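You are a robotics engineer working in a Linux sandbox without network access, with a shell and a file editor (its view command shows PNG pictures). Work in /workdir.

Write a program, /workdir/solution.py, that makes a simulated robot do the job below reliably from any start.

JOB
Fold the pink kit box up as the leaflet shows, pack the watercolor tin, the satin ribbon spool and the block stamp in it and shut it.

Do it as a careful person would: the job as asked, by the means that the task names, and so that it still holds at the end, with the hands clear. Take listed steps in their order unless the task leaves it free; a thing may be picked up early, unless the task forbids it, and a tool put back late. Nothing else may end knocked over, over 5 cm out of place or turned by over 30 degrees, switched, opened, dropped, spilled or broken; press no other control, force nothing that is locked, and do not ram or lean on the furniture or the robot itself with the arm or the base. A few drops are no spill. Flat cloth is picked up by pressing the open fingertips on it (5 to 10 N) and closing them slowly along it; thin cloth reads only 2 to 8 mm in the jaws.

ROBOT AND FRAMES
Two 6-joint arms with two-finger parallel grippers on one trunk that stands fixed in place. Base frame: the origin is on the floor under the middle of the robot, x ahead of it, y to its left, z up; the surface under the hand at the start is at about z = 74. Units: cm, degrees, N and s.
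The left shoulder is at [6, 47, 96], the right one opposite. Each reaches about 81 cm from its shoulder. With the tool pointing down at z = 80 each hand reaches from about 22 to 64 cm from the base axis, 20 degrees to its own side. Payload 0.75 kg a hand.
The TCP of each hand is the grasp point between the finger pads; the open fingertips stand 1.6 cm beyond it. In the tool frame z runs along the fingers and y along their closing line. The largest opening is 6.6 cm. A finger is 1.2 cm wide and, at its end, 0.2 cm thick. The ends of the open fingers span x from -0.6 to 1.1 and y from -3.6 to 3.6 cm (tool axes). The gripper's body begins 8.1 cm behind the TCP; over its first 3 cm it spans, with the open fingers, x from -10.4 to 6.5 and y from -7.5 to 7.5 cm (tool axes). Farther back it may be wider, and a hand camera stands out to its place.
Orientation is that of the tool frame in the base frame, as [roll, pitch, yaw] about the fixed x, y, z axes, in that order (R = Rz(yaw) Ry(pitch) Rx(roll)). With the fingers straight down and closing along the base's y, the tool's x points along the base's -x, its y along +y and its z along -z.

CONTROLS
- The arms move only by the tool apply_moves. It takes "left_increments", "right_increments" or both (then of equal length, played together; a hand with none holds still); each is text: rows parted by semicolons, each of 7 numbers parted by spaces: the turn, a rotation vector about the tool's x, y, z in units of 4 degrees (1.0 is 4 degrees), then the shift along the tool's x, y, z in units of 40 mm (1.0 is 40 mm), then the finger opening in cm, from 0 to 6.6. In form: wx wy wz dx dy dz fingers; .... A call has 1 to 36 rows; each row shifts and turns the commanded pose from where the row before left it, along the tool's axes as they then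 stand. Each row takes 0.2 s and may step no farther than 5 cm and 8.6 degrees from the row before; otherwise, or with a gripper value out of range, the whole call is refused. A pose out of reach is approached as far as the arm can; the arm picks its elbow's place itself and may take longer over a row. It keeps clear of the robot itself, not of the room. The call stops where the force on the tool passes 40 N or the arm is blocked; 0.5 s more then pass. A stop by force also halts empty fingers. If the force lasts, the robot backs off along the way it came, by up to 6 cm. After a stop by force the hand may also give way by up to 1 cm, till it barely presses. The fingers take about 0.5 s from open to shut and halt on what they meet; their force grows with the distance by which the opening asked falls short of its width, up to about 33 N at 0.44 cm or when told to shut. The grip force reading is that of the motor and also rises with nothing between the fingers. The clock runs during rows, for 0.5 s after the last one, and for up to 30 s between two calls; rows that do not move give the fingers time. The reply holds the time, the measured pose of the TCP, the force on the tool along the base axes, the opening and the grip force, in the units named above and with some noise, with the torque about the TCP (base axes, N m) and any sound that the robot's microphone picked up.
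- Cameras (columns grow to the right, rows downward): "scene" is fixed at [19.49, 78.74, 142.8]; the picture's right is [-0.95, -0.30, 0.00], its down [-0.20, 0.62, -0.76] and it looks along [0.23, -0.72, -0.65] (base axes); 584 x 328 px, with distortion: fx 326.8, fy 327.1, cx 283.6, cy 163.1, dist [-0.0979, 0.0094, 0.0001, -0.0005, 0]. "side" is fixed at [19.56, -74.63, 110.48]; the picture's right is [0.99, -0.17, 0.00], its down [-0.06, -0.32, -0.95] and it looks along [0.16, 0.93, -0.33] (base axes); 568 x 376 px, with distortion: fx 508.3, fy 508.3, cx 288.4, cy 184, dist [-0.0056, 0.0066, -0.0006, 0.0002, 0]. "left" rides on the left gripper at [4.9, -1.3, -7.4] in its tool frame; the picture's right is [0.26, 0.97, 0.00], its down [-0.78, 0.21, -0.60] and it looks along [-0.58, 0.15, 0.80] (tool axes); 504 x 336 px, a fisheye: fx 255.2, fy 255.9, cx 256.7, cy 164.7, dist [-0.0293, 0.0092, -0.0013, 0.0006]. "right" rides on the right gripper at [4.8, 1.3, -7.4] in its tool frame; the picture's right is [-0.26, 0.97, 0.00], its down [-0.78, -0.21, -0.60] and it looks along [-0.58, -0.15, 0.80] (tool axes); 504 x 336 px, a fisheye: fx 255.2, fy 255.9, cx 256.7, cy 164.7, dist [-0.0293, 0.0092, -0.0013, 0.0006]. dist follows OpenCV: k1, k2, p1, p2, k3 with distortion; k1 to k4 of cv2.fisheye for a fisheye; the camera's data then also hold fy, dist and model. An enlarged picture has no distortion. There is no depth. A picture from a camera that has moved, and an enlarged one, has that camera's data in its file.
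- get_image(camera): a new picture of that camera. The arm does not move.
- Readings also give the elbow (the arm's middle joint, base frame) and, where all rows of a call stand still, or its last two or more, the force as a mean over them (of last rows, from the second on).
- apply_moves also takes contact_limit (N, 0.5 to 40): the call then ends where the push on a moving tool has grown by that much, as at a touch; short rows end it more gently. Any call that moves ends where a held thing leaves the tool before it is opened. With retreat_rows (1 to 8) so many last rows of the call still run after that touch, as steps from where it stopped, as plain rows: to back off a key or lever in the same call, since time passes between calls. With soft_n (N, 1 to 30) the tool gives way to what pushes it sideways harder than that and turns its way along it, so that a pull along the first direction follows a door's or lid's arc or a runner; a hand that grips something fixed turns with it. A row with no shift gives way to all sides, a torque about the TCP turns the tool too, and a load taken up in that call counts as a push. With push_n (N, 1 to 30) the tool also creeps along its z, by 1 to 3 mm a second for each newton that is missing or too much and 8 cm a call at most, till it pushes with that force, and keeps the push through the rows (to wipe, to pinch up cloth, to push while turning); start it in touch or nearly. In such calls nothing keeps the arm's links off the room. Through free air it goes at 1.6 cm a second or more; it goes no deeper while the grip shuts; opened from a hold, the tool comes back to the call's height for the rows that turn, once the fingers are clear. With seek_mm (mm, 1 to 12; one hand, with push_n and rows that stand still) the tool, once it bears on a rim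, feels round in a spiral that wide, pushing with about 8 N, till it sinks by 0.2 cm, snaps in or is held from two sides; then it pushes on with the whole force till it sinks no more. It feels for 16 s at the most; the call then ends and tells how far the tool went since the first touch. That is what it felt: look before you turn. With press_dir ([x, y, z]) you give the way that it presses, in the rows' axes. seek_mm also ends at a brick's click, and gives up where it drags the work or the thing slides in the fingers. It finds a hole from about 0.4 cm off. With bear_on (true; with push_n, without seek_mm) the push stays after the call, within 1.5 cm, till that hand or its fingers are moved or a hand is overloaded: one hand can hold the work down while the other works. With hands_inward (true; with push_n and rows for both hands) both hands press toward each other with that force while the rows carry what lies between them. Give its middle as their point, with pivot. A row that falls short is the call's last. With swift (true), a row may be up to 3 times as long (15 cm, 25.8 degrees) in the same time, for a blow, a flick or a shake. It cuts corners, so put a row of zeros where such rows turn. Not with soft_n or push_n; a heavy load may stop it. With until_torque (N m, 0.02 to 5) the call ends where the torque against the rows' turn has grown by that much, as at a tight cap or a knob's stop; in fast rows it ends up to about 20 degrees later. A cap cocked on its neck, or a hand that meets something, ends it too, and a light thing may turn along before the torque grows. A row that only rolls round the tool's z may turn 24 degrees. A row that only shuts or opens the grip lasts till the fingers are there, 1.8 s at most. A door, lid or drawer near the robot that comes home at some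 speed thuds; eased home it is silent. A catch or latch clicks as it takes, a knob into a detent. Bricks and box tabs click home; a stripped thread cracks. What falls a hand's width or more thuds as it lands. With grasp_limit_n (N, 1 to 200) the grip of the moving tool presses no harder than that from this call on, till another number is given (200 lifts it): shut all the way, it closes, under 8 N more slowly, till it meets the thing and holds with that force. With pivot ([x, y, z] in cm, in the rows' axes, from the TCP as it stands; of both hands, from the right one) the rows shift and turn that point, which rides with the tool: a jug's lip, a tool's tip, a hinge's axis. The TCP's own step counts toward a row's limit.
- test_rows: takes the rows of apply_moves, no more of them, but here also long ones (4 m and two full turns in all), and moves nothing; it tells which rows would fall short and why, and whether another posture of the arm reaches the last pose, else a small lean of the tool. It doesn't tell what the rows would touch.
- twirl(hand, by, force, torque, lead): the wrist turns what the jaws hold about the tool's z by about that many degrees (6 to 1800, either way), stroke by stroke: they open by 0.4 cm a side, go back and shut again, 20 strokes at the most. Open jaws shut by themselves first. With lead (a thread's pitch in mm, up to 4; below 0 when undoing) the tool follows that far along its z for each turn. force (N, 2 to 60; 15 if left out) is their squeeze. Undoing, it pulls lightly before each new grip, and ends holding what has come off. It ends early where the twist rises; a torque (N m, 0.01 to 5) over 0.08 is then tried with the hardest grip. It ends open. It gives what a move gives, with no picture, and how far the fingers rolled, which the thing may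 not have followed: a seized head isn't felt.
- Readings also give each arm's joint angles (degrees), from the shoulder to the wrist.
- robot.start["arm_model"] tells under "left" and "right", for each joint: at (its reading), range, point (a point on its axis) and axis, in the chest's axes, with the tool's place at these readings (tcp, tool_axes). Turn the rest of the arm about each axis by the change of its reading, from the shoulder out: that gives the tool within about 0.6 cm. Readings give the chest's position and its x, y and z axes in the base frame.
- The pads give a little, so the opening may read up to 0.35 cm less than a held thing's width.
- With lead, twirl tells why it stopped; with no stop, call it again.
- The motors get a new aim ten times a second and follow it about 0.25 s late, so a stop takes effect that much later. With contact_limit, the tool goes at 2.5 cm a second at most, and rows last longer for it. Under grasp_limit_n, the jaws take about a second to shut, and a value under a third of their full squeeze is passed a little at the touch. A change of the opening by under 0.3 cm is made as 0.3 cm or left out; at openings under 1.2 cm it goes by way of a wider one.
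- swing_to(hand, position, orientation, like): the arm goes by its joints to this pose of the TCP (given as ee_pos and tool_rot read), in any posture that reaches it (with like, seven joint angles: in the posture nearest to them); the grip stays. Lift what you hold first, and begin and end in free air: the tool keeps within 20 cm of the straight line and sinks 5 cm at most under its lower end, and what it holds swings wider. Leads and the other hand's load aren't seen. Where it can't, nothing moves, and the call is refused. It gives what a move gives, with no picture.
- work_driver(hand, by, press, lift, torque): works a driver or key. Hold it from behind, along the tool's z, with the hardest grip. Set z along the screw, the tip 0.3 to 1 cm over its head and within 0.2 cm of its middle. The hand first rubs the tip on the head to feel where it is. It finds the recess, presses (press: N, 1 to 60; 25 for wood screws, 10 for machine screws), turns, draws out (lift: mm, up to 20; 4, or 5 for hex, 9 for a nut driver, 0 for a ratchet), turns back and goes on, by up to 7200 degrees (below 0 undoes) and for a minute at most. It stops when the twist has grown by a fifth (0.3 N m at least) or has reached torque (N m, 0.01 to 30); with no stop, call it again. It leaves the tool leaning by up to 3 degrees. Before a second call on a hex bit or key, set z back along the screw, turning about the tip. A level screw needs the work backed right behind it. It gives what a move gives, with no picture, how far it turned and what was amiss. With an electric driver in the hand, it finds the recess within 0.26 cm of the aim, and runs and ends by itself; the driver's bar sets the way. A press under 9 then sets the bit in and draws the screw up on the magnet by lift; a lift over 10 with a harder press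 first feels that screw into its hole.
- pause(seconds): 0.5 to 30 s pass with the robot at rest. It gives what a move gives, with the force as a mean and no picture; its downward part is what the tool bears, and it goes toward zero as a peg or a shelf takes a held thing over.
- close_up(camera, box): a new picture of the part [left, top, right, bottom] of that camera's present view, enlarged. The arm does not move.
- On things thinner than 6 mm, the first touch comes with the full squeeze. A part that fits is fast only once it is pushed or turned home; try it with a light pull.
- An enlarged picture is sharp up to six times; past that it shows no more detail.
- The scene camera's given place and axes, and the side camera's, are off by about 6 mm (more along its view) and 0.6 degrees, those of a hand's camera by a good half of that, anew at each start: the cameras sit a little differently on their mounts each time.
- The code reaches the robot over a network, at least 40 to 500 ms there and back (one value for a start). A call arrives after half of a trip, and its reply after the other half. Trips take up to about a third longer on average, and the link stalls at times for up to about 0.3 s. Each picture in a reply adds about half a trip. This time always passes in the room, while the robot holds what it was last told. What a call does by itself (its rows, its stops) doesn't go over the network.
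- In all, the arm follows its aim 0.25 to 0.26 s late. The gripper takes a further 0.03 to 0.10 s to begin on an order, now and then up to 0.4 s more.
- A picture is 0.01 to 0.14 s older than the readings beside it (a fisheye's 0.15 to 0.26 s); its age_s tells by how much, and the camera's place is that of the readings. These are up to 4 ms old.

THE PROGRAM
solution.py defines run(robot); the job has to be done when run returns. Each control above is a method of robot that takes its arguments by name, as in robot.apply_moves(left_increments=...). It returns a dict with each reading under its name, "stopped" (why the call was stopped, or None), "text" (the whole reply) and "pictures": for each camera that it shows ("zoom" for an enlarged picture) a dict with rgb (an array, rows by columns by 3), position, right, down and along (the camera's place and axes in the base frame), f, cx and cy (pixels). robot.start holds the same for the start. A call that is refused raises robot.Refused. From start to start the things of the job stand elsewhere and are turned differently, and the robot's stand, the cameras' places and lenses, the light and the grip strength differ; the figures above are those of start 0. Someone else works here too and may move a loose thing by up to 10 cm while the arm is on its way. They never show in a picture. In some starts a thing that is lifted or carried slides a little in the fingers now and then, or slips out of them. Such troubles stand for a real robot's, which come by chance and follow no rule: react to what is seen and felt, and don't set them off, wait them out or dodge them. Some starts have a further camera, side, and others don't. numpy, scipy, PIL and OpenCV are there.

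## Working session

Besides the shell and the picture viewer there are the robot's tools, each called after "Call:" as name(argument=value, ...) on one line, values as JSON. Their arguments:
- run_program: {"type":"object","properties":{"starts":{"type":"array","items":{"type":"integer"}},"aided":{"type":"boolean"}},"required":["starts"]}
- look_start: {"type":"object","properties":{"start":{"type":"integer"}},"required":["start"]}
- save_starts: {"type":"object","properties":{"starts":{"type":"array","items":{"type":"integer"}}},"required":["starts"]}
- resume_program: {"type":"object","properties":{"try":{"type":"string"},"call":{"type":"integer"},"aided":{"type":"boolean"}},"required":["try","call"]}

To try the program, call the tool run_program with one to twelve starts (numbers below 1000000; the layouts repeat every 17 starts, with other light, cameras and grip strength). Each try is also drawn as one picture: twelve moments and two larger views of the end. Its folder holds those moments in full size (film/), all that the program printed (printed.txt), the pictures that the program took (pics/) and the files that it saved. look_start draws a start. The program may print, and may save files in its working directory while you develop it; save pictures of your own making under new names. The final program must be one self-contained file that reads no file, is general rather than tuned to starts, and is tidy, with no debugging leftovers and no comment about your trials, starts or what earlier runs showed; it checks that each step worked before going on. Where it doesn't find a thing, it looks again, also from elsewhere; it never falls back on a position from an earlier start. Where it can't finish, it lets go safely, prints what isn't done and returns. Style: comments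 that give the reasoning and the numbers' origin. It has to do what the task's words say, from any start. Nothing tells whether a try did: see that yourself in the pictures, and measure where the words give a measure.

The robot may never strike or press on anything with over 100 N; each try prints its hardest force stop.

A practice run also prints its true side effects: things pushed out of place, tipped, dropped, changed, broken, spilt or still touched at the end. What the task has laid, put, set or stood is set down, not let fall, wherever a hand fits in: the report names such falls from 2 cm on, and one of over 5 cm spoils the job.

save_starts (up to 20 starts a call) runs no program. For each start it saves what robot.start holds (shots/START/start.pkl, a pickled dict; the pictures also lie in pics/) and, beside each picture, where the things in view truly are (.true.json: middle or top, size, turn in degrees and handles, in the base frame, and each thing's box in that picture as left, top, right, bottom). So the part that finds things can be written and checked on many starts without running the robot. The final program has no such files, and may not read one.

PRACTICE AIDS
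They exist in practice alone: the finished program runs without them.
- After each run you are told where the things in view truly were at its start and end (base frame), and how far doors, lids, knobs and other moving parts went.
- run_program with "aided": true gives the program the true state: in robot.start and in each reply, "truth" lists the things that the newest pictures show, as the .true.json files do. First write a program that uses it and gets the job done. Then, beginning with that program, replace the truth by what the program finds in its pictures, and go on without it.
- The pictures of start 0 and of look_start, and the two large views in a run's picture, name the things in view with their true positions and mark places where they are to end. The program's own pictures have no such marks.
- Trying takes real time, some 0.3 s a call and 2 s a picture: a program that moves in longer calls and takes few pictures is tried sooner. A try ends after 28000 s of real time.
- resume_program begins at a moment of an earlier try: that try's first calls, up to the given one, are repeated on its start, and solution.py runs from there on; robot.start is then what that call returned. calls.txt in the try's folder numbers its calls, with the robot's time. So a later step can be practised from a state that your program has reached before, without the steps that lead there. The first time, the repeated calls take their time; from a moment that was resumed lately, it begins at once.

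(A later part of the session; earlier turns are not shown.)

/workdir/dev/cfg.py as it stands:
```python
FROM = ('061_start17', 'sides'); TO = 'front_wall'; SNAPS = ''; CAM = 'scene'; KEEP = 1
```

Call:
resume_program(try="061_start17", call=225, aided=true)

```text
start 17: the program ran to its end; ended at 530 s after 47 calls; force stops 0; side effects: none; picture: runs/064_start17/film.png
truly, at the start (base frame, cm): pink kit box middle [34.3, 12.3, 74.1], turned 0.0 degrees; watercolor tin middle [30.4, -16.0, 74.8], turned 59.0 degrees; pink kit box inside top [34.3, 12.5, 74.3], turned 0.0 degrees; satin ribbon spool middle [50.9, -9.7, 74.8], turned -133.0 degrees; block stamp middle [52.4, -24.3, 74.8], turned -85.0 degrees; pink kit box inner wall middle [34.3, -5.5, 74.1], turned to -0.0 degrees (shut 90.0, open 0.0); pink kit box wall top middle [34.3, -2.0, 74.1], turned to -0.0 degrees (shut 90.0, open 0.0); pink kit box front wall middle [34.3, 1.5, 74.1], turned to -0.0 degrees (shut 90.0, open 0.0); pink kit box left side middle [22.5, 12.3, 74.1], turned to -0.0 degrees (shut 90.0, open 0.0); pink kit box right side middle [46.1, 12.3, 74.1], turned to -0.0 degrees (shut 90.0, open 0.0); pink kit box back wall middle [34.3, 23.1, 74.1], turned to -0.0 degrees (shut 90.0, open 0.0); pink kit box left front ear middle [22.5, 2.0, 74.1], turned to -0.0 degrees (shut 90.0, open 0.0); pink kit box right front ear middle [46.1, 2.0, 74.1], turned to -0.0 degrees (shut 90.0, open 0.0); pink kit box left back ear middle [22.5, 22.6, 74.1], turned to 0.0 degrees (shut 90.0, open 0.0); pink kit box right back ear middle [46.1, 22.6, 74.1], turned to 0.0 degrees (shut 90.0, open 0.0); pink kit box lid middle [34.3, 33.4, 74.1], turned to -0.0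 degrees (shut 90.0, open 0.0)
truly, at the end (base frame, cm): pink kit box middle [39.8, 4.8, 74.2], turned 0.0 degrees; watercolor tin middle [41.1, -25.9, 74.8], turned 30.0 degrees; pink kit box inside top [39.8, 5.0, 74.3], turned 0.0 degrees; satin ribbon spool middle [44.2, -33.9, 74.8], turned -133.0 degrees; block stamp middle [52.4, -24.3, 74.8], turned -85.0 degrees; pink kit box wall top middle [39.8, -2.5, 80.5], turned to 83.8 degrees (shut 90.0, open 0.0); pink kit box inner wall middle [39.8, -2.1, 77.4], turned to 95.5 degrees (shut 90.0, open 0.0); pink kit box front wall middle [39.8, -2.8, 77.3], turned to 89.6 degrees (shut 90.0, open 0.0); pink kit box right front ear middle [45.4, -2.5, 77.2], turned to 89.6 degrees (shut 90.0, open 0.0); pink kit box left front ear middle [34.1, -2.5, 77.3], turned to 89.6 degrees (shut 90.0, open 0.0); pink kit box back wall middle [39.7, 15.7, 74.2], turned to 0.0 degrees (shut 90.0, open 0.0); pink kit box left side middle [31.1, 4.8, 77.3], turned to 90.0 degrees (shut 90.0, open 0.0); pink kit box right side middle [48.4, 4.9, 77.3], turned to 91.2 degrees (shut 90.0, open 0.0); pink kit box left back ear middle [29.2, 14.4, 77.3], turned to -40.4 degrees (shut 90.0, open 0.0); pink kit box right back ear middle [50.3, 14.4, 77.3], turned to -42.1 degrees (shut 90.0, open 0.0); pink kit box lid middle [39.7, 26.0, 74.1], turned to -0.0 degrees (shut 90.0, open 0.0)
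truly, parts that move: pink kit box inner wall turns from 90 (shut) to 0 (open) degrees: -0 at the start, -0 to 109.7 on the way, 95.5 at the end; pink kit box wall top turns from 90 (shut) to 0 (open) degrees: -0 at the start, -0 to 97.1 on the way, 83.8 at the end; pink kit box front wall turns from 90 (shut) to 0 (open) degrees: -0 at the start, -0 to 90.5 on the way, 89.6 at the end; pink kit box left side turns from 90 (shut) to 0 (open) degrees: -0 at the start, -0 to 94.2 on the way, 90 at the end; pink kit box right side turns from 90 (shut) to 0 (open) degrees: -0 at the start, -0 to 95.1 on the way, 91.2 at the end; pink kit box back wall turns from 90 (shut) to 0 (open) degrees: -0 at the start, -0 to -0 on the way, 0 at the end; pink kit box left front ear turns from 90 (shut) to 0 (open) degrees: -0 at the start, -40.5 to 153.1 on the way, 89.6 at the end; pink kit box right front ear turns from 90 (shut) to 0 (open) degrees: -0 at the start, -42.2 to 151.2 on the way, 89.6 at the end
   see[230] 0.96 [39.9, 5.0] 2.0 err [-0.17 -0.14 -0.27] sideL=94.2 frontearL=-40.5 backearL=-40.4 sideR=95.1 frontearR=-42.2 backearR=-42.1 inner=12.0  
   . ear frontearR 2.18 box [39.9, 5.0, 74.1] 2.0 tilt 0 sideR=89.9 frontearR=151.2
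   see[239] 0.93 [39.8, 4.9] 1.0 err [-0.13 -0.15 -0.1 ] sideR=91.9 frontearR=86.9  
   . ear frontearL 2.21 box [39.8, 4.9, 74.1] 1.0 tilt 0 sideL=92.1 frontearL=153.1
   see[246] 0.97 [39.8, 4.9] 1.0 err [-0.13 -0.13 -0.15] sideL=88.9 frontearL=88.2  
MARK front_ears call 246 t=464.4 box [39.8, 4.9, 74.1] 1.0 tilt 0 
   . raised front box [39.9, 4.9, 74.1] 1.0 tilt 0 frontearL=89.1 frontearR=89.4 front=83.4 rim=6.4 inner=21.1
   see[252] 0.96 [39.9, 4.9] 1.0 err [-0.21 -0.18 -0.19] frontearL=88.2 frontearR=88.2 front=44.3 rim=1.4 inner=14.3  
   . roll front 12 24 [-0.11 -6.71  8.13] [-0.   -6.9   8.12] [ -6.7 -10.2   5.4] box [39.9, 4.9, 74.1] 1.0 tilt 0 frontearL=90.1 frontearR=90.1 front=90.4 rim=9.3 inner=21.6
   . roll front 25 28 [-0.1  -6.36  7.96] [-0.   -6.52  7.78] [-0.9 -8.2 -2.8] box [39.9, 4.9, 74.1] 1.0 tilt 0 rim=15.2 inner=27.8
   . roll front 40 31 [-0.1  -5.96  7.67] [-0.   -6.24  7.35] [-0.7 -6.2  1.2] box [39.9, 4.9, 74.1] 1.0 tilt 0 rim=27.4
   . roll front 55 32 [-0.11 -5.72  7.34] [ 0.   -6.11  6.93] [-5.4 -5.9  9.5] box [39.9, 4.9, 74.1] 1.0 tilt 0 rim=38.7
   . roll front 70 32 [-0.08 -5.86  6.84] [-0.   -6.1   6.53] [-2.4 -1.1  4.8] box [39.9, 4.9, 74.1] 1.0 tilt 0 front=87.6 rim=54.5 inner=29.1
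   . roll front 85 33 [-0.08 -6.06  5.84] [ 0.  -6.1  6.1] [-8.5 -6.2  9.7] box [39.9, 4.9, 74.1] 1.0 tilt 0 sideL=89.7 frontearL=89.3 front=85.2 rim=86.1
   . roll front 92 35 [-0.02 -5.93  5.74] [-0.   -5.91  5.71] [-8.6 -5.5 12.4] box [39.9, 4.9, 74.1] 1.0 tilt 0 inner=30.4
   . roll front 92 40 [ 0.23 -5.36  5.16] [-0.   -5.22  4.95] [-6.5 -6.7  9.3] box [39.9, 4.9, 74.1] 1.0 tilt 0 sideR=91.2 front=87.1 rim=87.5 inner=39.1
   . roll front 90 50 [ 0.18 -4.72  4.18] [-0.   -4.78  3.97] [-8.2 -8.5  5.9] box [39.9, 4.9, 74.1] 1.0 tilt 0 front=88.5 rim=96.5 inner=37.7
   . roll front 90 58 [ 0.16 -4.43  2.92] [-0.   -4.43  2.58] [-7.3 -7.3  4.3] box [39.9, 4.9, 74.1] 1.0 tilt 0 inner=48.1
   [266] heard: click, click
MARK front_wall call 272 t=529.9 box [39.8, 4.8, 74.2] 0.0 tilt 0 front=89.6 rim=83.8 inner=95.5
```

```bash
cd /workdir && ls && wc -l src/*.py && cat go.sh build.sh
```

```text
build.sh
dev
go.sh
keep
m.sh
pics
runs
shots
solution.py
src
start0
  199 src/a_base.py
  103 src/b_model.py
  171 src/c_arm.py
  287 src/d_track.py
   75 src/d_x_things.py
  143 src/e_bot.py
  192 src/e_see.py
  394 src/f_fold.py
  174 src/g_pack.py
  212 src/h_job.py
 1950 total
#!/bin/bash
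# go.sh "devfiles" [run mark|- -] [to]: builds a staged experiment and dry-runs it (NODRY=1 skips that)
cd /workdir
if [ "$2" = "-" ] || [ -z "$2" ]; then F=None; else F="('$2', '$3')"; fi
if [ -z "$4" ]; then T=None; else T="'$4'"; fi
echo "FROM = $F; TO = $T; SNAPS = '$SNAPS'; CAM = '${CAM:-scene}'; KEEP = ${KEEP:-1}" > dev/cfg.py; ./build.sh dev/cfg.py $1 && { [ -n "$NODRY" ] || python3 dev/dry.py ${START:-7}; }
[ "$F" != None ] && grep "MARK $3 " runs/$2/printed.txt | cut -c1-40; true
#!/bin/bash
# usage: build.sh [dev files...]   (no arguments: the final program)
cd /workdir; if [ $# -gt 0 ]; then cat src/*.py dev/hook.py "$@" > solution.py; else cat src/*.py > solution.py; fi
python3 -m py_compile solution.py && rm -rf __pycache__
```

```bash
cd /workdir && cat src/f_fold.py
```

```text
# ---------------------------------------------------------------- folding

REACH = {"side": 6.23, "wing": 5.43, "inner": 5.98}       # from hinge to free edge
FORK = 6.0
SHOULDER_WAY = {"left": Y, "right": -Y}


def kind(name):
    return name.rstrip("LR")


def set_after(fold):
    """The angle that a crease keeps after it has been held at this one for some seconds."""
    return 0.585 * fold


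class Folder(Watcher):
    def __init__(self, robot):
        super().__init__(robot)
        self.tries = Counter()      # how often each fold has been tried

    def at(self, point, z, y, finger=0.0):
        """hand(), with the point and the directions in the box frame."""
        return self.track.box @ hand(vec(*point), z, y, finger)

    def along(self, direction):
        return self.track.box[:3, :3] @ direction

    def hinge_of(self, name, shift):
        """A point on a hinge whose parent lies flat, and the way out from it (box frame)."""
        p = PANELS[name]
        return p.hinge + shift * np.abs(p.axis), np.cross(Z, p.axis)

    def come_to(self, *aims):
        """Hands come to their poses, (arm, pose, opening) each, and see that the box is still there."""
        before = self.track.box
        self.play(*[Path(arm).over(pose, 10, gap=gap).wait(1) for arm, pose, gap in aims])
        self.see(*[aim[0] for aim in aims])
        if gap_between(before, self.track.box)[0] > 1.5:
            raise Trouble("the box has been moved")

    def hold(self, arm, spot, lean, force=15.0):
        """Shut fingertips press the board on the table."""
        def pose(up=0.0):
            return self.at((*spot, HALF + up), leaning(lean, SHOULDER_WAY[arm.side]), -self.closing(arm))
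        self.come_to((arm, pose(3), 0))
        self.play(Path(arm).to(pose(0.3), 4).wait(1))
        self.play(Path(arm).to(pose(), 1.5).to(pose(), push=-force * Z, rows=3).wait(1), free=False)

    def closing(self, arm):
        """The closing line across the box that has the hand's camera look toward its middle."""
        return X if arm.side == "left" else -X

    def insist(self, arm, pose, way, tries=5):
        """The soft arm falls short against a load: aim on by as much as is missing along way."""
        for _ in range(tries):
            missing = np.dot(apply(pose, TIP) - apply(arm.true(), TIP), way)
            self.note("insist", None, missing)
            if missing < 0.1:
                break
            p = Path(arm)
            p.pose = shifted(p.pose, min(missing, 0.6) * way)
            self.play(p.wait(2), free=False)

    def let_go(self, arm, height=10.0):
        p = Path(arm).to(arm.wish, rows=2)
        self.play(p.by(max(TABLE_Z + height - apply(p.pose, TIP)[2], 0) * Z))

    def pressing(self, arm, start, end):
        """The easiest pose in which shut fingertips press at start and can go on to end; or None."""
        way, _ = arm.way_to(start)
        poses = [hand(start, leaning(lean, -way), np.cross(Z, way)) for lean in (10, 20, 30, 40)]
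        costs = [arm.strain(T) + arm.strain(shifted(T, end - start)) for T in poses]
        return poses[np.argmin(costs)] if min(costs) < np.inf else None

    def slide(self, goal, spots):
        """Fingertips press on the blank, each hand's at its spot, and draw it over the table to goal."""
        start = self.track.box
        poses = {arm: self.pressing(arm, apply(start, spot), apply(goal, spot)) for arm, spot in spots.items()}

        def pose(arm, s, up=0.0):
            return shifted(poses[arm], apply(blend(start, goal, s), spots[arm]) - apply(start, spots[arm]) + up * Z)
        self.come_to(*[(arm, pose(arm, 0, 3), 0) for arm in spots])
        self.play(*[Path(arm).to(pose(arm, 0, 0.3), 4).wait(1) for arm in spots])
        paths = [Path(arm).to(pose(arm, 0), 1.5).to(pose(arm, 0), push=-7 * Z, rows=3) for arm in spots]
        cm, deg = gap_between(start, goal)
        for s in np.linspace(0, 1, int(cm + 0.4 * deg) + 3):
            for p in paths:
                way = unit(pose(p.arm, s + 0.01)[:3, 3] - pose(p.arm, s)[:3, 3])
                p.to(pose(p.arm, s), 100, push=3 * way - 7 * Z)
        self.play(*[p.wait(2).to(p.pose, rows=2).by(10 * Z).grip(OPEN, 3) for p in paths])
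        self.track.place_box(goal, 1, 3)

    def pinch_up(self, arm, name, shift, lean, y, roll):
        """Lifts a flat panel. The outer fingertip slides over the table till it pushes the free edge,
        which leaves the inner one just behind the crease. That presses down, the fingers take the
        panel by its width, and the hand rolls about the crease. The grip is light: a pad that is
        squeezed in by as much as the board is thick jumps over the edge."""
        hinge, out = self.hinge_of(name, shift)
        s, length, axis = np.sign(np.dot(y, out)), REACH[kind(name)], PANELS[name].axis
        span = min(length + 0.37, OPEN)
        outer, inner = TIP + s * span / 2 * Y, TIP - s * span / 2 * Y

        def at_edge(tilt, clear):
            edge = hinge + (length + clear) * out - HALF * Z
            return self.track.box @ turn_about(edge, axis, -tilt) @ hand(edge, lean, y, s * span / 2)

        def rolled(angle, gap=span - 0.1):
            return turn_about(apply(flat, inner), self.along(axis), angle) @ flat @ frame(p=-s * (span - gap) / 2 * Y)
        self.come_to((arm, shifted(at_edge(6, 0.8), 2.5 * Z), span))
        self.settle(arm, shifted(at_edge(6, 0.8), 0.7 * Z), within=0.15, tries=3)
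        self.play(Path(arm).to(at_edge(6, 0.8), 2).to(at_edge(6, -0.35), 2).wait(2), free=False)
        aim = np.zeros(3)
        for _ in range(6):      # a tip that is held well short rubs on the table, and pushing would dig it in
            short = np.dot(apply(arm.true(), outer) - apply(at_edge(6, -0.35), outer), self.along(out))
            if short < 0.12:
                break
            aim += 0.1 * Z if short > 0.4 else -short * self.along(out)
            self.play(Path(arm).to(shifted(at_edge(6, -0.35), aim)).wait(1), free=False)
        # Both tips bear at 2.3 degrees: the board's thickness over the span. Near the shoulder the
        # joints' friction adds so much to the force that is read, that a harder press would be stopped.
        flat = shifted(at_edge(2.3, -0.55), aim)
        press = -np.interp(arm.way_to(flat[:3, 3])[1], (45, 58), (12, 16)) * Z
        self.play(Path(arm).to(flat, at=outer, rows=3).to(flat, push=press, at=inner, rows=4).wait(1), free=False)
        p = Path(arm).grip(length - 0.8).to(rolled(0), push=press, at=inner, rows=3).wait(3)
        for angle in np.linspace(0, roll, int(roll / 5) + 1)[1:]:
            p.to(rolled(angle), push=press, at=inner)
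        self.play(p.wait(12), free=False, grasp_limit_n=(9, 7, 5)[self.tries[name] % 3])
        self.note("pinch", name, arm.opening)
        p = Path(arm).grip(OPEN).to(rolled(roll, OPEN), rows=3).wait(1)
        self.play(p.by(3 * Z).to(shifted(rolled(0, OPEN), 7 * Z)), grasp_limit_n=200)
        self.track.expect_fold(name, 18, 3)

    def fold_over(self, arm, name, shift, lean, y, fold, hold=35):
        """The outer finger takes a raised panel by its edge and carries it round to the angle fold."""
        hinge, out = self.hinge_of(name, shift)
        s, length = np.sign(np.dot(y, out)), REACH[kind(name)]
        start = self.track.angles[name]

        def pose(angle, clear=0.0):
            # A wing is far from the holding hand. A finger that slides down it presses the lid on
            # the table and pushes less sideways, so that the box does not turn.
            bite = np.interp(angle, (60, 140), (0.7, 1.9)) if kind(name) == "wing" else 1.4
            c, n = cis(angle)
            r = length if angle < 90 else length - bite
            height = max(length * n - bite, -0.05) if angle < 90 else r * n - HALF * c
            return self.at(hinge + (r * c + HALF * n + clear) * out + height * Z, lean, y, s * OPEN / 2)
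        p = Path(arm).over(pose(start, 0.7), 9, gap=OPEN)
        for angle in np.linspace(start, fold, int((fold - start) / 7) + 2):
            c, n = cis(angle)
            push = -4 * out if angle < 55 else np.interp(angle, (120, 155), (1.5, 5)) * (c * Z - n * out)
            p.to(pose(angle), 5, push=self.along(push), at=TIP + s * OPEN / 2 * Y)
        self.play(p, free=False)
        self.insist(arm, p.pose, self.along(c * Z - n * out))
        self.play(Path(arm).wait(hold), free=False)
        self.note("over", name)
        rest = set_after(fold)
        self.play(Path(arm).through([pose(a) for a in np.linspace(fold, rest - 14, 8)], 8).by(4 * Z))
        self.track.expect_fold(name, rest, 4)
        if kind(name) == "side":        # its ears have met the flat walls on the way, which bent them back
            for end in ("front", "back"):
                self.track.expect_fold(end + "ear" + name[-1], -42, 5)

    def fold_ear(self, arm, name, fold=153.0):
        """The outer finger sweeps the ear round, low and with its upright pad, so that the side wall
        does not tip in. Then it goes outside that wall and backs it while the inner one creases the ear."""
        s, e = (1 if name.endswith("R") else -1), (1 if name.startswith("back") else -1)
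        y, lean, height, radius = self.closing(arm), leaning(42 if e > 0 else 33, e * Y), 1.6, 4.3
        tilt = np.tan(np.radians(90 - self.track.angles["side" + name[-1]]))

        def pose(angle, gap, finger, out=0.0):
            c, n = cis(angle)
            out += SIDE_U - radius * n + HALF * c - 0.2 * (finger * c < 0) * finger
            return self.at((s * out, e * (EAR_V + radius * c + HALF * n + 0.42), height), lean, y, finger * s * y[0] * gap / 2)

        def backed(angle, slack=0.0):
            gap = 2 * HALF + radius * cis(angle)[1] + slack
            return dict(pose=pose(angle, gap, -1), gap=gap)
        start = min(self.track.angles[name], 0) - 12
        wide = 6 * max(tilt, 0) - 2.2 * cis(start)[1]       # the leaning finger must pass the ear's end too
        p = Path(arm).over(pose(start, 3 + wide, 1, wide), 9, gap=3 + wide)
        for angle in np.linspace(start, 98, 14):
            p.to(pose(angle, 3, 1), 5, push=self.along(vec(-s * cis(angle)[0], -e * cis(angle)[1], 0)), gap=3)
        p.to(pose(98, 0.6, 1), gap=0.6, rows=3).wait(2).to(pose(84, 0.6, -1), 3).to(**backed(84, 1.0), rows=6).wait(1)
        arc = [(95, 0.4), (105, 0.1), (115, 0), (125, 0), (135, 0), (145, 0), (fold, 0)]
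        for angle, slack in arc:
            p.to(**backed(angle, slack), speed=4, rows=2)
        self.play(p.wait(20), free=False)
        self.note("ear", name, arm.opening)
        p = Path(arm)       # a side wall that is pushed out stays out, so the hand keeps leaning on it
        for angle, slack in [(a, 0) for a, _ in arc[-2::-1]] + [(85, 0), (72, 1.2)]:
            p.to(**backed(angle, slack), speed=8, push=self.along(-0.7 * s * X * (angle > 90)))
        self.play(p.by(6.5 * Z))
        self.track.expect_fold(name, set_after(fold), 4)

    def raise_front(self, arm, top=72.0):
        """The lower finger hooks under the inner wall's edge and stands the whole front up."""
        lean, bent = leaning(35, -Y), self.track.angles["inner"]

        def pose(front):
            frames = panel_frames(dict(self.track.angles, front=front, rim=0.3 * front, inner=bent + 0.3 * front))
            tip = apply(frames["inner"], (0, -19.0, -HALF))
            edge = apply(frames["inner"], (0, -20.6, -HALF))
            tip[2] = max(min(tip[2], edge[2] - 2.2), -0.05) if front < 35 else tip[2]
            tip[1] = min(tip[1], edge[1] + 0.7 * (edge[2] - tip[2])) if front < 35 else tip[1]
            return self.at(tip, lean, Y, -OPEN / 2)
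        p = Path(arm).over(shifted(pose(0), self.along(-2.5 * Y)), 9, gap=OPEN)
        self.play(p.through([pose(f) for f in np.linspace(0, top, 15)], 7).wait(20), free=False)
        self.note("raised", "front")
        self.play(Path(arm).through([pose(f) for f in np.linspace(top, 36, 6)], 8).by(self.along(-5.5 * lean)))
        for name, angle, sd in (("front", 42, 4), ("rim", 2, 1), ("inner", bent + 2, 2)):
            self.track.expect_fold(name, angle, sd)

    def on(self, name, point, z, x, finger=0.0, **angles):
        """tool() in the frame of a panel, at these fold angles."""
        return self.track.box @ panel_frames(dict(self.track.angles, **angles))[name] @ tool(vec(*point), z, np.cross(z, x), finger)

    def roll_in(self, arm):
        """The far fingertip stands the front up and rolls the inner wall down over the ears.

        Of two creases in a row, the one that bears more moment takes the whole fold. So the finger
        first pushes just past the rim, which folds that, and only then farther out on the inner wall.
        """
        def touch(front, rim, inner, r, lean, gap, clear=0.05):
            T = panel_frames(dict(a, front=front, rim=max(rim, a["rim"]), inner=max(inner, a["inner"])))["inner"]
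            tip = apply(T, (0, -WALL_V - HEIGHT - ROLL - r, -HALF - clear))
            return self.at(tip, leaning(lean, -Y), Y, gap / 2), self.along(T[:3, 2])
        a = self.track.angles
        pose, _ = touch(a["front"], a["rim"], a["inner"], 1.3, 62, 3, 1.2)
        p = Path(arm).by(self.along(-2 * Y)).grip(3).to(shifted(pose, self.along(-3 * Y))).to(pose, 4)
        for front in np.linspace(a["front"], 90, 6):
            pose, way = touch(front, 5, a["inner"] + 6, 1.3, 62, 3)
            p.to(pose, 4, push=1.5 * way)
        # The push is level at first: one that bears down on the steep board would slide to the crease.
        # Lean and opening keep the near fingertip 2 to 4 mm off the front wall, where it would stick.
        for rim, inner, r, lean, gap, forward, down in (
                (12, 24, 1.3, 62, 3, 4, 0), (25, 28, 1.2, 55, 3, 5, 1), (40, 31, 1.1, 50, 3, 4, 4), (55, 32, 1.0, 47, 3, 2, 7),
                (70, 32, 0.9, 42, 2.6, 0, 8), (85, 33, 0.9, 41, 2.6, -1, 7), (92, 35, 1.2, 35, 2.6, -2, 6.5),
                (92, 40, 2.2, 18, 3.1, -2, 4.5), (90, 50, 3.2, 8, 3.3, -1, 2), (90, 58, 4.5, 0, 3.5, -1, 1)):
            p.to(touch(90, rim, inner, r, lean, gap)[0], 2, push=self.along(vec(0, forward, -down)), gap=gap, rows=3).wait(1)
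            self.play(p, free=False); p = Path(arm); self.note("roll", "front", rim, inner, tip_in_box(self, arm, arm.opening / 2), apply(inv(self.track.box) @ p.pose, TIP + gap / 2 * Y), arm.force)
        self.play(p.to(self.astride(2.9, 1.2), 2, gap=2.9, rows=3), free=False)

    def astride(self, gap, height):
        """The upright hand over the front wall, with the near fingertip on its outer face."""
        return self.at((0, -WALL_V - HALF - 0.05, height), -Z, Y, -gap / 2)

    def seat_tabs(self, arm):
        """The tabs meet the floor 2 cm short of their slots and must ride up to get on: the fingers
        rise as they shut. Then they draw the wall down, and a press on the rim sends it home."""
        self.heard = ""
        for _ in range(4):
            self.play(Path(arm).to(self.astride(1.0, 1.9), 2, gap=0.8, rows=8).wait(2), free=False)
            upright = arm.opening < 0.95
            self.play(Path(arm).grip(2.0, 2).to(self.astride(1.6, 0.8), 3, rows=2), free=False)
            if upright:
                break
        p = Path(arm).to(self.astride(1.0, 1.2), 2, gap=0.8, rows=4).wait(2)
        p.to(self.astride(1.0, 0.9), 2, push=-12 * Z, rows=4).wait(2).to(self.astride(1.0, 1.2), 2).grip(2.2, 2)
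        pose = self.at((0, -7.1, HEIGHT + 0.25), leaning(15, -Y), Y)
        self.play(p.by(7 * Z).to(shifted(pose, 1.5 * Z), gap=0, rows=4).to(shifted(pose, 0.4 * Z), 3).wait(2))
        self.settle(arm)
        self.play(Path(arm).to(shifted(pose, -0.2 * Z), 2, push=-14 * Z, rows=6).wait(3).to(pose, rows=2).by(2 * Z))
        return "click" in self.heard

    def hold_front(self, arm):
        """The hand takes the double wall and bears down on it."""
        self.come_to((arm, self.at((0, -7.3, 8.5), -Z, Y), 3))
        pose = self.at((0, -7.3, 3.0), -Z, Y)
        self.play(Path(arm).to(shifted(pose, 4.5 * Z), 5).to(pose, 5).wait(1))
        self.settle(arm)
        self.play(Path(arm).grip(0.5, 4).to(pose, push=-8 * Z, rows=3).wait(1), free=False)

    def carry(self, holder, goal):
        """The holding hand slides the box over the table."""
        move = goal @ inv(self.track.box)
        p = Path(holder).to(holder.wish, rows=2).to(move @ holder.wish, 6, 15).wait(2)
        self.play(p.to(p.pose, push=-8 * Z, rows=3).wait(1), free=False)
        self.track.place_box(goal, 1, 3)

    def on_lid(self, back, lid, r, lean, clear=0.0):
        """The shut fingertips on the lid's outer face, r from its hinge."""
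        F = panel_frames(dict(self.track.angles, back=back, lid=lid))["lid"]
        T = tool(apply(F, (0, WALL_V + HEIGHT + r, -HALF - clear)), leaning(lean, Y), X)
        return self.track.box @ shifted(T, -0.48 * abs(T[:3, 0] @ F[:3, 2]) * F[:3, 2])

    def raise_back(self, arm, holder, r, top=86.0):
        """The holding hand tips the box onto its front edge, which lifts the lid off the table;
        the other one goes under its far end, r from the hinge, and stands back wall and lid up."""
        def pose(back, out=0.0):
            return self.on_lid(back, 0.1 * back, r + out, np.interp(back, (10, 50), (50, 62)))
        level = holder.wish
        edge = apply(self.track.box, (0, -WALL_V - HALF, -HALF))
        self.play(Path(arm).over(pose(7, 8), 12, gap=0))
        self.play(Path(holder).to(turn_about(edge, self.along(X), 12) @ level, rows=6), free=False)
        self.play(Path(arm).to(pose(7), 8).to(pose(14), 8), free=False)
        self.note("hooked", "back")
        self.play(Path(holder).to(level, rows=6).to(level, push=-8 * Z, rows=2), free=False)
        self.play(Path(arm).through([pose(f) for f in np.linspace(14, top, 16)], 10).wait(35), free=False)
        self.note("raised", "back")
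        self.play(Path(arm).through([pose(f) for f in np.linspace(top, 25, 10)], 10).to(pose(25, 6)))
        self.track.expect_fold("back", 36, 5)

    def fork(self, back, lid, r, clear=0.0, behind=0.0):
        """The upper fingertip on the lid, r from its hinge, and the lower one behind the back wall."""
        F = panel_frames(dict(self.track.angles, back=back, lid=lid))["lid"]
        tip = apply(F, (0, WALL_V + HEIGHT + r, -HALF - clear))
        lean = min(np.degrees(np.arccos(np.clip((WALL_V + HALF + behind - tip[1]) / FORK, 0, 1))), 62)
        return self.at(tip, leaning(lean, Y), Y, -FORK / 2)

    def shut_lid(self, arm, helper):
        """One hand brings the lid over and backs the box; the other steadies it by the rim and then
        tucks the flap in, whose edge swings 1 cm wide of the front wall unless bent past 101 degrees."""
        def front(v, height):
            return self.at((0, v, height), leaning(57, -Y), Y)

        def on_flap(lid, flap, r, clear=0.0):
            F = panel_frames(dict(self.track.angles, back=90, lid=lid, flap=flap))["flap"]
            return front(*apply(F, (0, WALL_V + HEIGHT + LID_LEN + r, -HALF - clear))[1:])

        def closing(lid, behind=0.0):
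            return self.fork(90, lid, np.interp(lid, (58, 90), (5.3, 5.7)), -0.15, behind)
        back, bent = self.track.angles["back"], self.track.angles["flap"]
        rim = front(-7.1, HEIGHT + 0.3)
        self.play(Path(arm).over(self.fork(back - 8, 0, 21), 21, gap=FORK).to(self.fork(back - 8, 0, 12.8), 8),
                  Path(helper).over(shifted(rim, Z), 10, gap=0).wait(1))
        self.play(Path(helper).to(rim, 2).to(rim, push=-7 * Z, rows=3), free=False)
        p = Path(arm).through([self.fork(a, 0, np.interp(a, (62, 90), (12.8, 5.3))) for a in np.linspace(back, 90, 14)], 8)
        self.play(p.through([closing(a, 0.3) for a in np.linspace(0, 60, 13)], 4).wait(15), free=False)
        self.note("lid", "lid")
        p = Path(helper).to(rim, rows=2).to(front(-12.5, 8)).to(front(-12.5, 16)).to(on_flap(56, bent, 3.6, 1.5))
        self.play(p, Path(arm).wait(6).to(closing(60), rows=3), free=False)
        self.note("ready", "lid")
        self.play(Path(helper).through([on_flap(59, a, 3.6) for a in np.linspace(bent, 112, 9)], 4), free=False)
        self.note("tuck", "lid")
        p, q = Path(arm), Path(helper)
        for a in np.linspace(60, 78, 10):
            p.to(closing(a), 100, 100, rows=2)
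            q.to(on_flap(a - 1, 112, np.interp(a, (71, 78), (3.6, 2.1))), 100, 100, rows=2)
        self.play(p, q, free=False)
        self.note("tuck", "lid")
        self.play(Path(helper).to(front(-11, 10), 6).to(front(-18, 16)))
        self.note("tuck", "lid")
        self.play(Path(arm).through([closing(a) for a in np.linspace(78, 90, 6)], 3).wait(5), free=False)
        self.note("home", "lid")
        self.press_lid(helper)
        self.play(Path(arm).by(self.along(vec(0, 0.5, 1)), 1).by(8 * Z))

    def press_lid(self, arm):
        """Shut fingertips push the lid down just behind its flap till it is flush; friction holds it."""
        pose = self.at((0, -5.3, HEIGHT + HALF - 0.1), leaning(30, -Y), Y)
        self.play(Path(arm).over(shifted(pose, 3.5 * Z), 13, gap=0).wait(1))
        self.settle(arm)
        self.play(Path(arm).to(shifted(pose, Z), 2).to(pose, 1, push=-1.5 * Z).wait(2), free=False)
        self.insist(arm, pose, -Z)
        self.play(Path(arm).wait(35), free=False)
        self.note("pressed", "lid", apply(arm.true(), TIP) - apply(pose, TIP))
        self.play(Path(arm).by(2 * Z, 2).by(6 * Z))

    def bend_wing(self, arm, name, fold=112.0):
        """The fingers take a wing by its faces from the lid's far end and turn it about its crease."""
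        s, (c, n) = (1 if name.endswith("R") else -1), cis(15)
        z = -vec(s * n, c, 0)

        def pose(angle, out=0.0):
            return self.on(name, vec(s * 11.8, 24.0, 0) - out * z, z, vec(s * c, -n, 0), **{name: angle})
        start, rest = self.track.angles[name] + 14, 0.53 * fold      # a flat grip is at the wrist's end
        up = 9 * self.on("lid", (0, 0, 0), Z, X)[:3, 2]
        p = Path(arm).by(up).to(shifted(pose(start, 5), up), gap=5).to(pose(start, 5)).to(pose(start), 6).wait(1)
        self.play(p.grip(0, 5).through([pose(a) for a in np.linspace(start, fold, 12)], 8).wait(10), free=False)
        self.note("bent", name, arm.opening)
        self.play(Path(arm).through([pose(a) for a in np.linspace(fold, rest, 6)], 8).grip(3, 3).to(pose(rest, 5), 8))
        self.track.expect_fold(name, rest, 5)

    def bend_flap(self, arm, fold=100.0):
        """The fingers shut on the flap and turn it about its crease while the lid goes down onto
        the table, which is to back it for the wings' hard creasing."""
        def pose(back, angle, out=0.0):
            return self.on("flap", (0, 31.6 + out, 0), -Y, -X, back=back, lid=0, flap=angle)
        back = self.track.angles["back"]
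        p = Path(arm)
        p.to(p.pose @ frame(p=-5 * Z)).to(pose(back, 0, 5), gap=OPEN).to(pose(back, 0), 6).wait(1).grip(0, 6)
        self.play(p.through([pose(max(back * (1 - a / 78), 0.3), a) for a in np.linspace(0, fold, 16)], 8).wait(30), free=False)
        self.note("bent", "flap", arm.opening)
        rest = set_after(fold)
        p = Path(arm).through([pose(0.3, a) for a in np.linspace(fold, rest, 6)], 8)
        self.play(p.grip(3, 3).to(pose(0.3, rest, out=7), 8))
        for name, angle in (("back", 2), ("lid", 0), ("flap", rest)):
            self.track.expect_fold(name, angle, 5)

    def note(self, *words):
        pass
```

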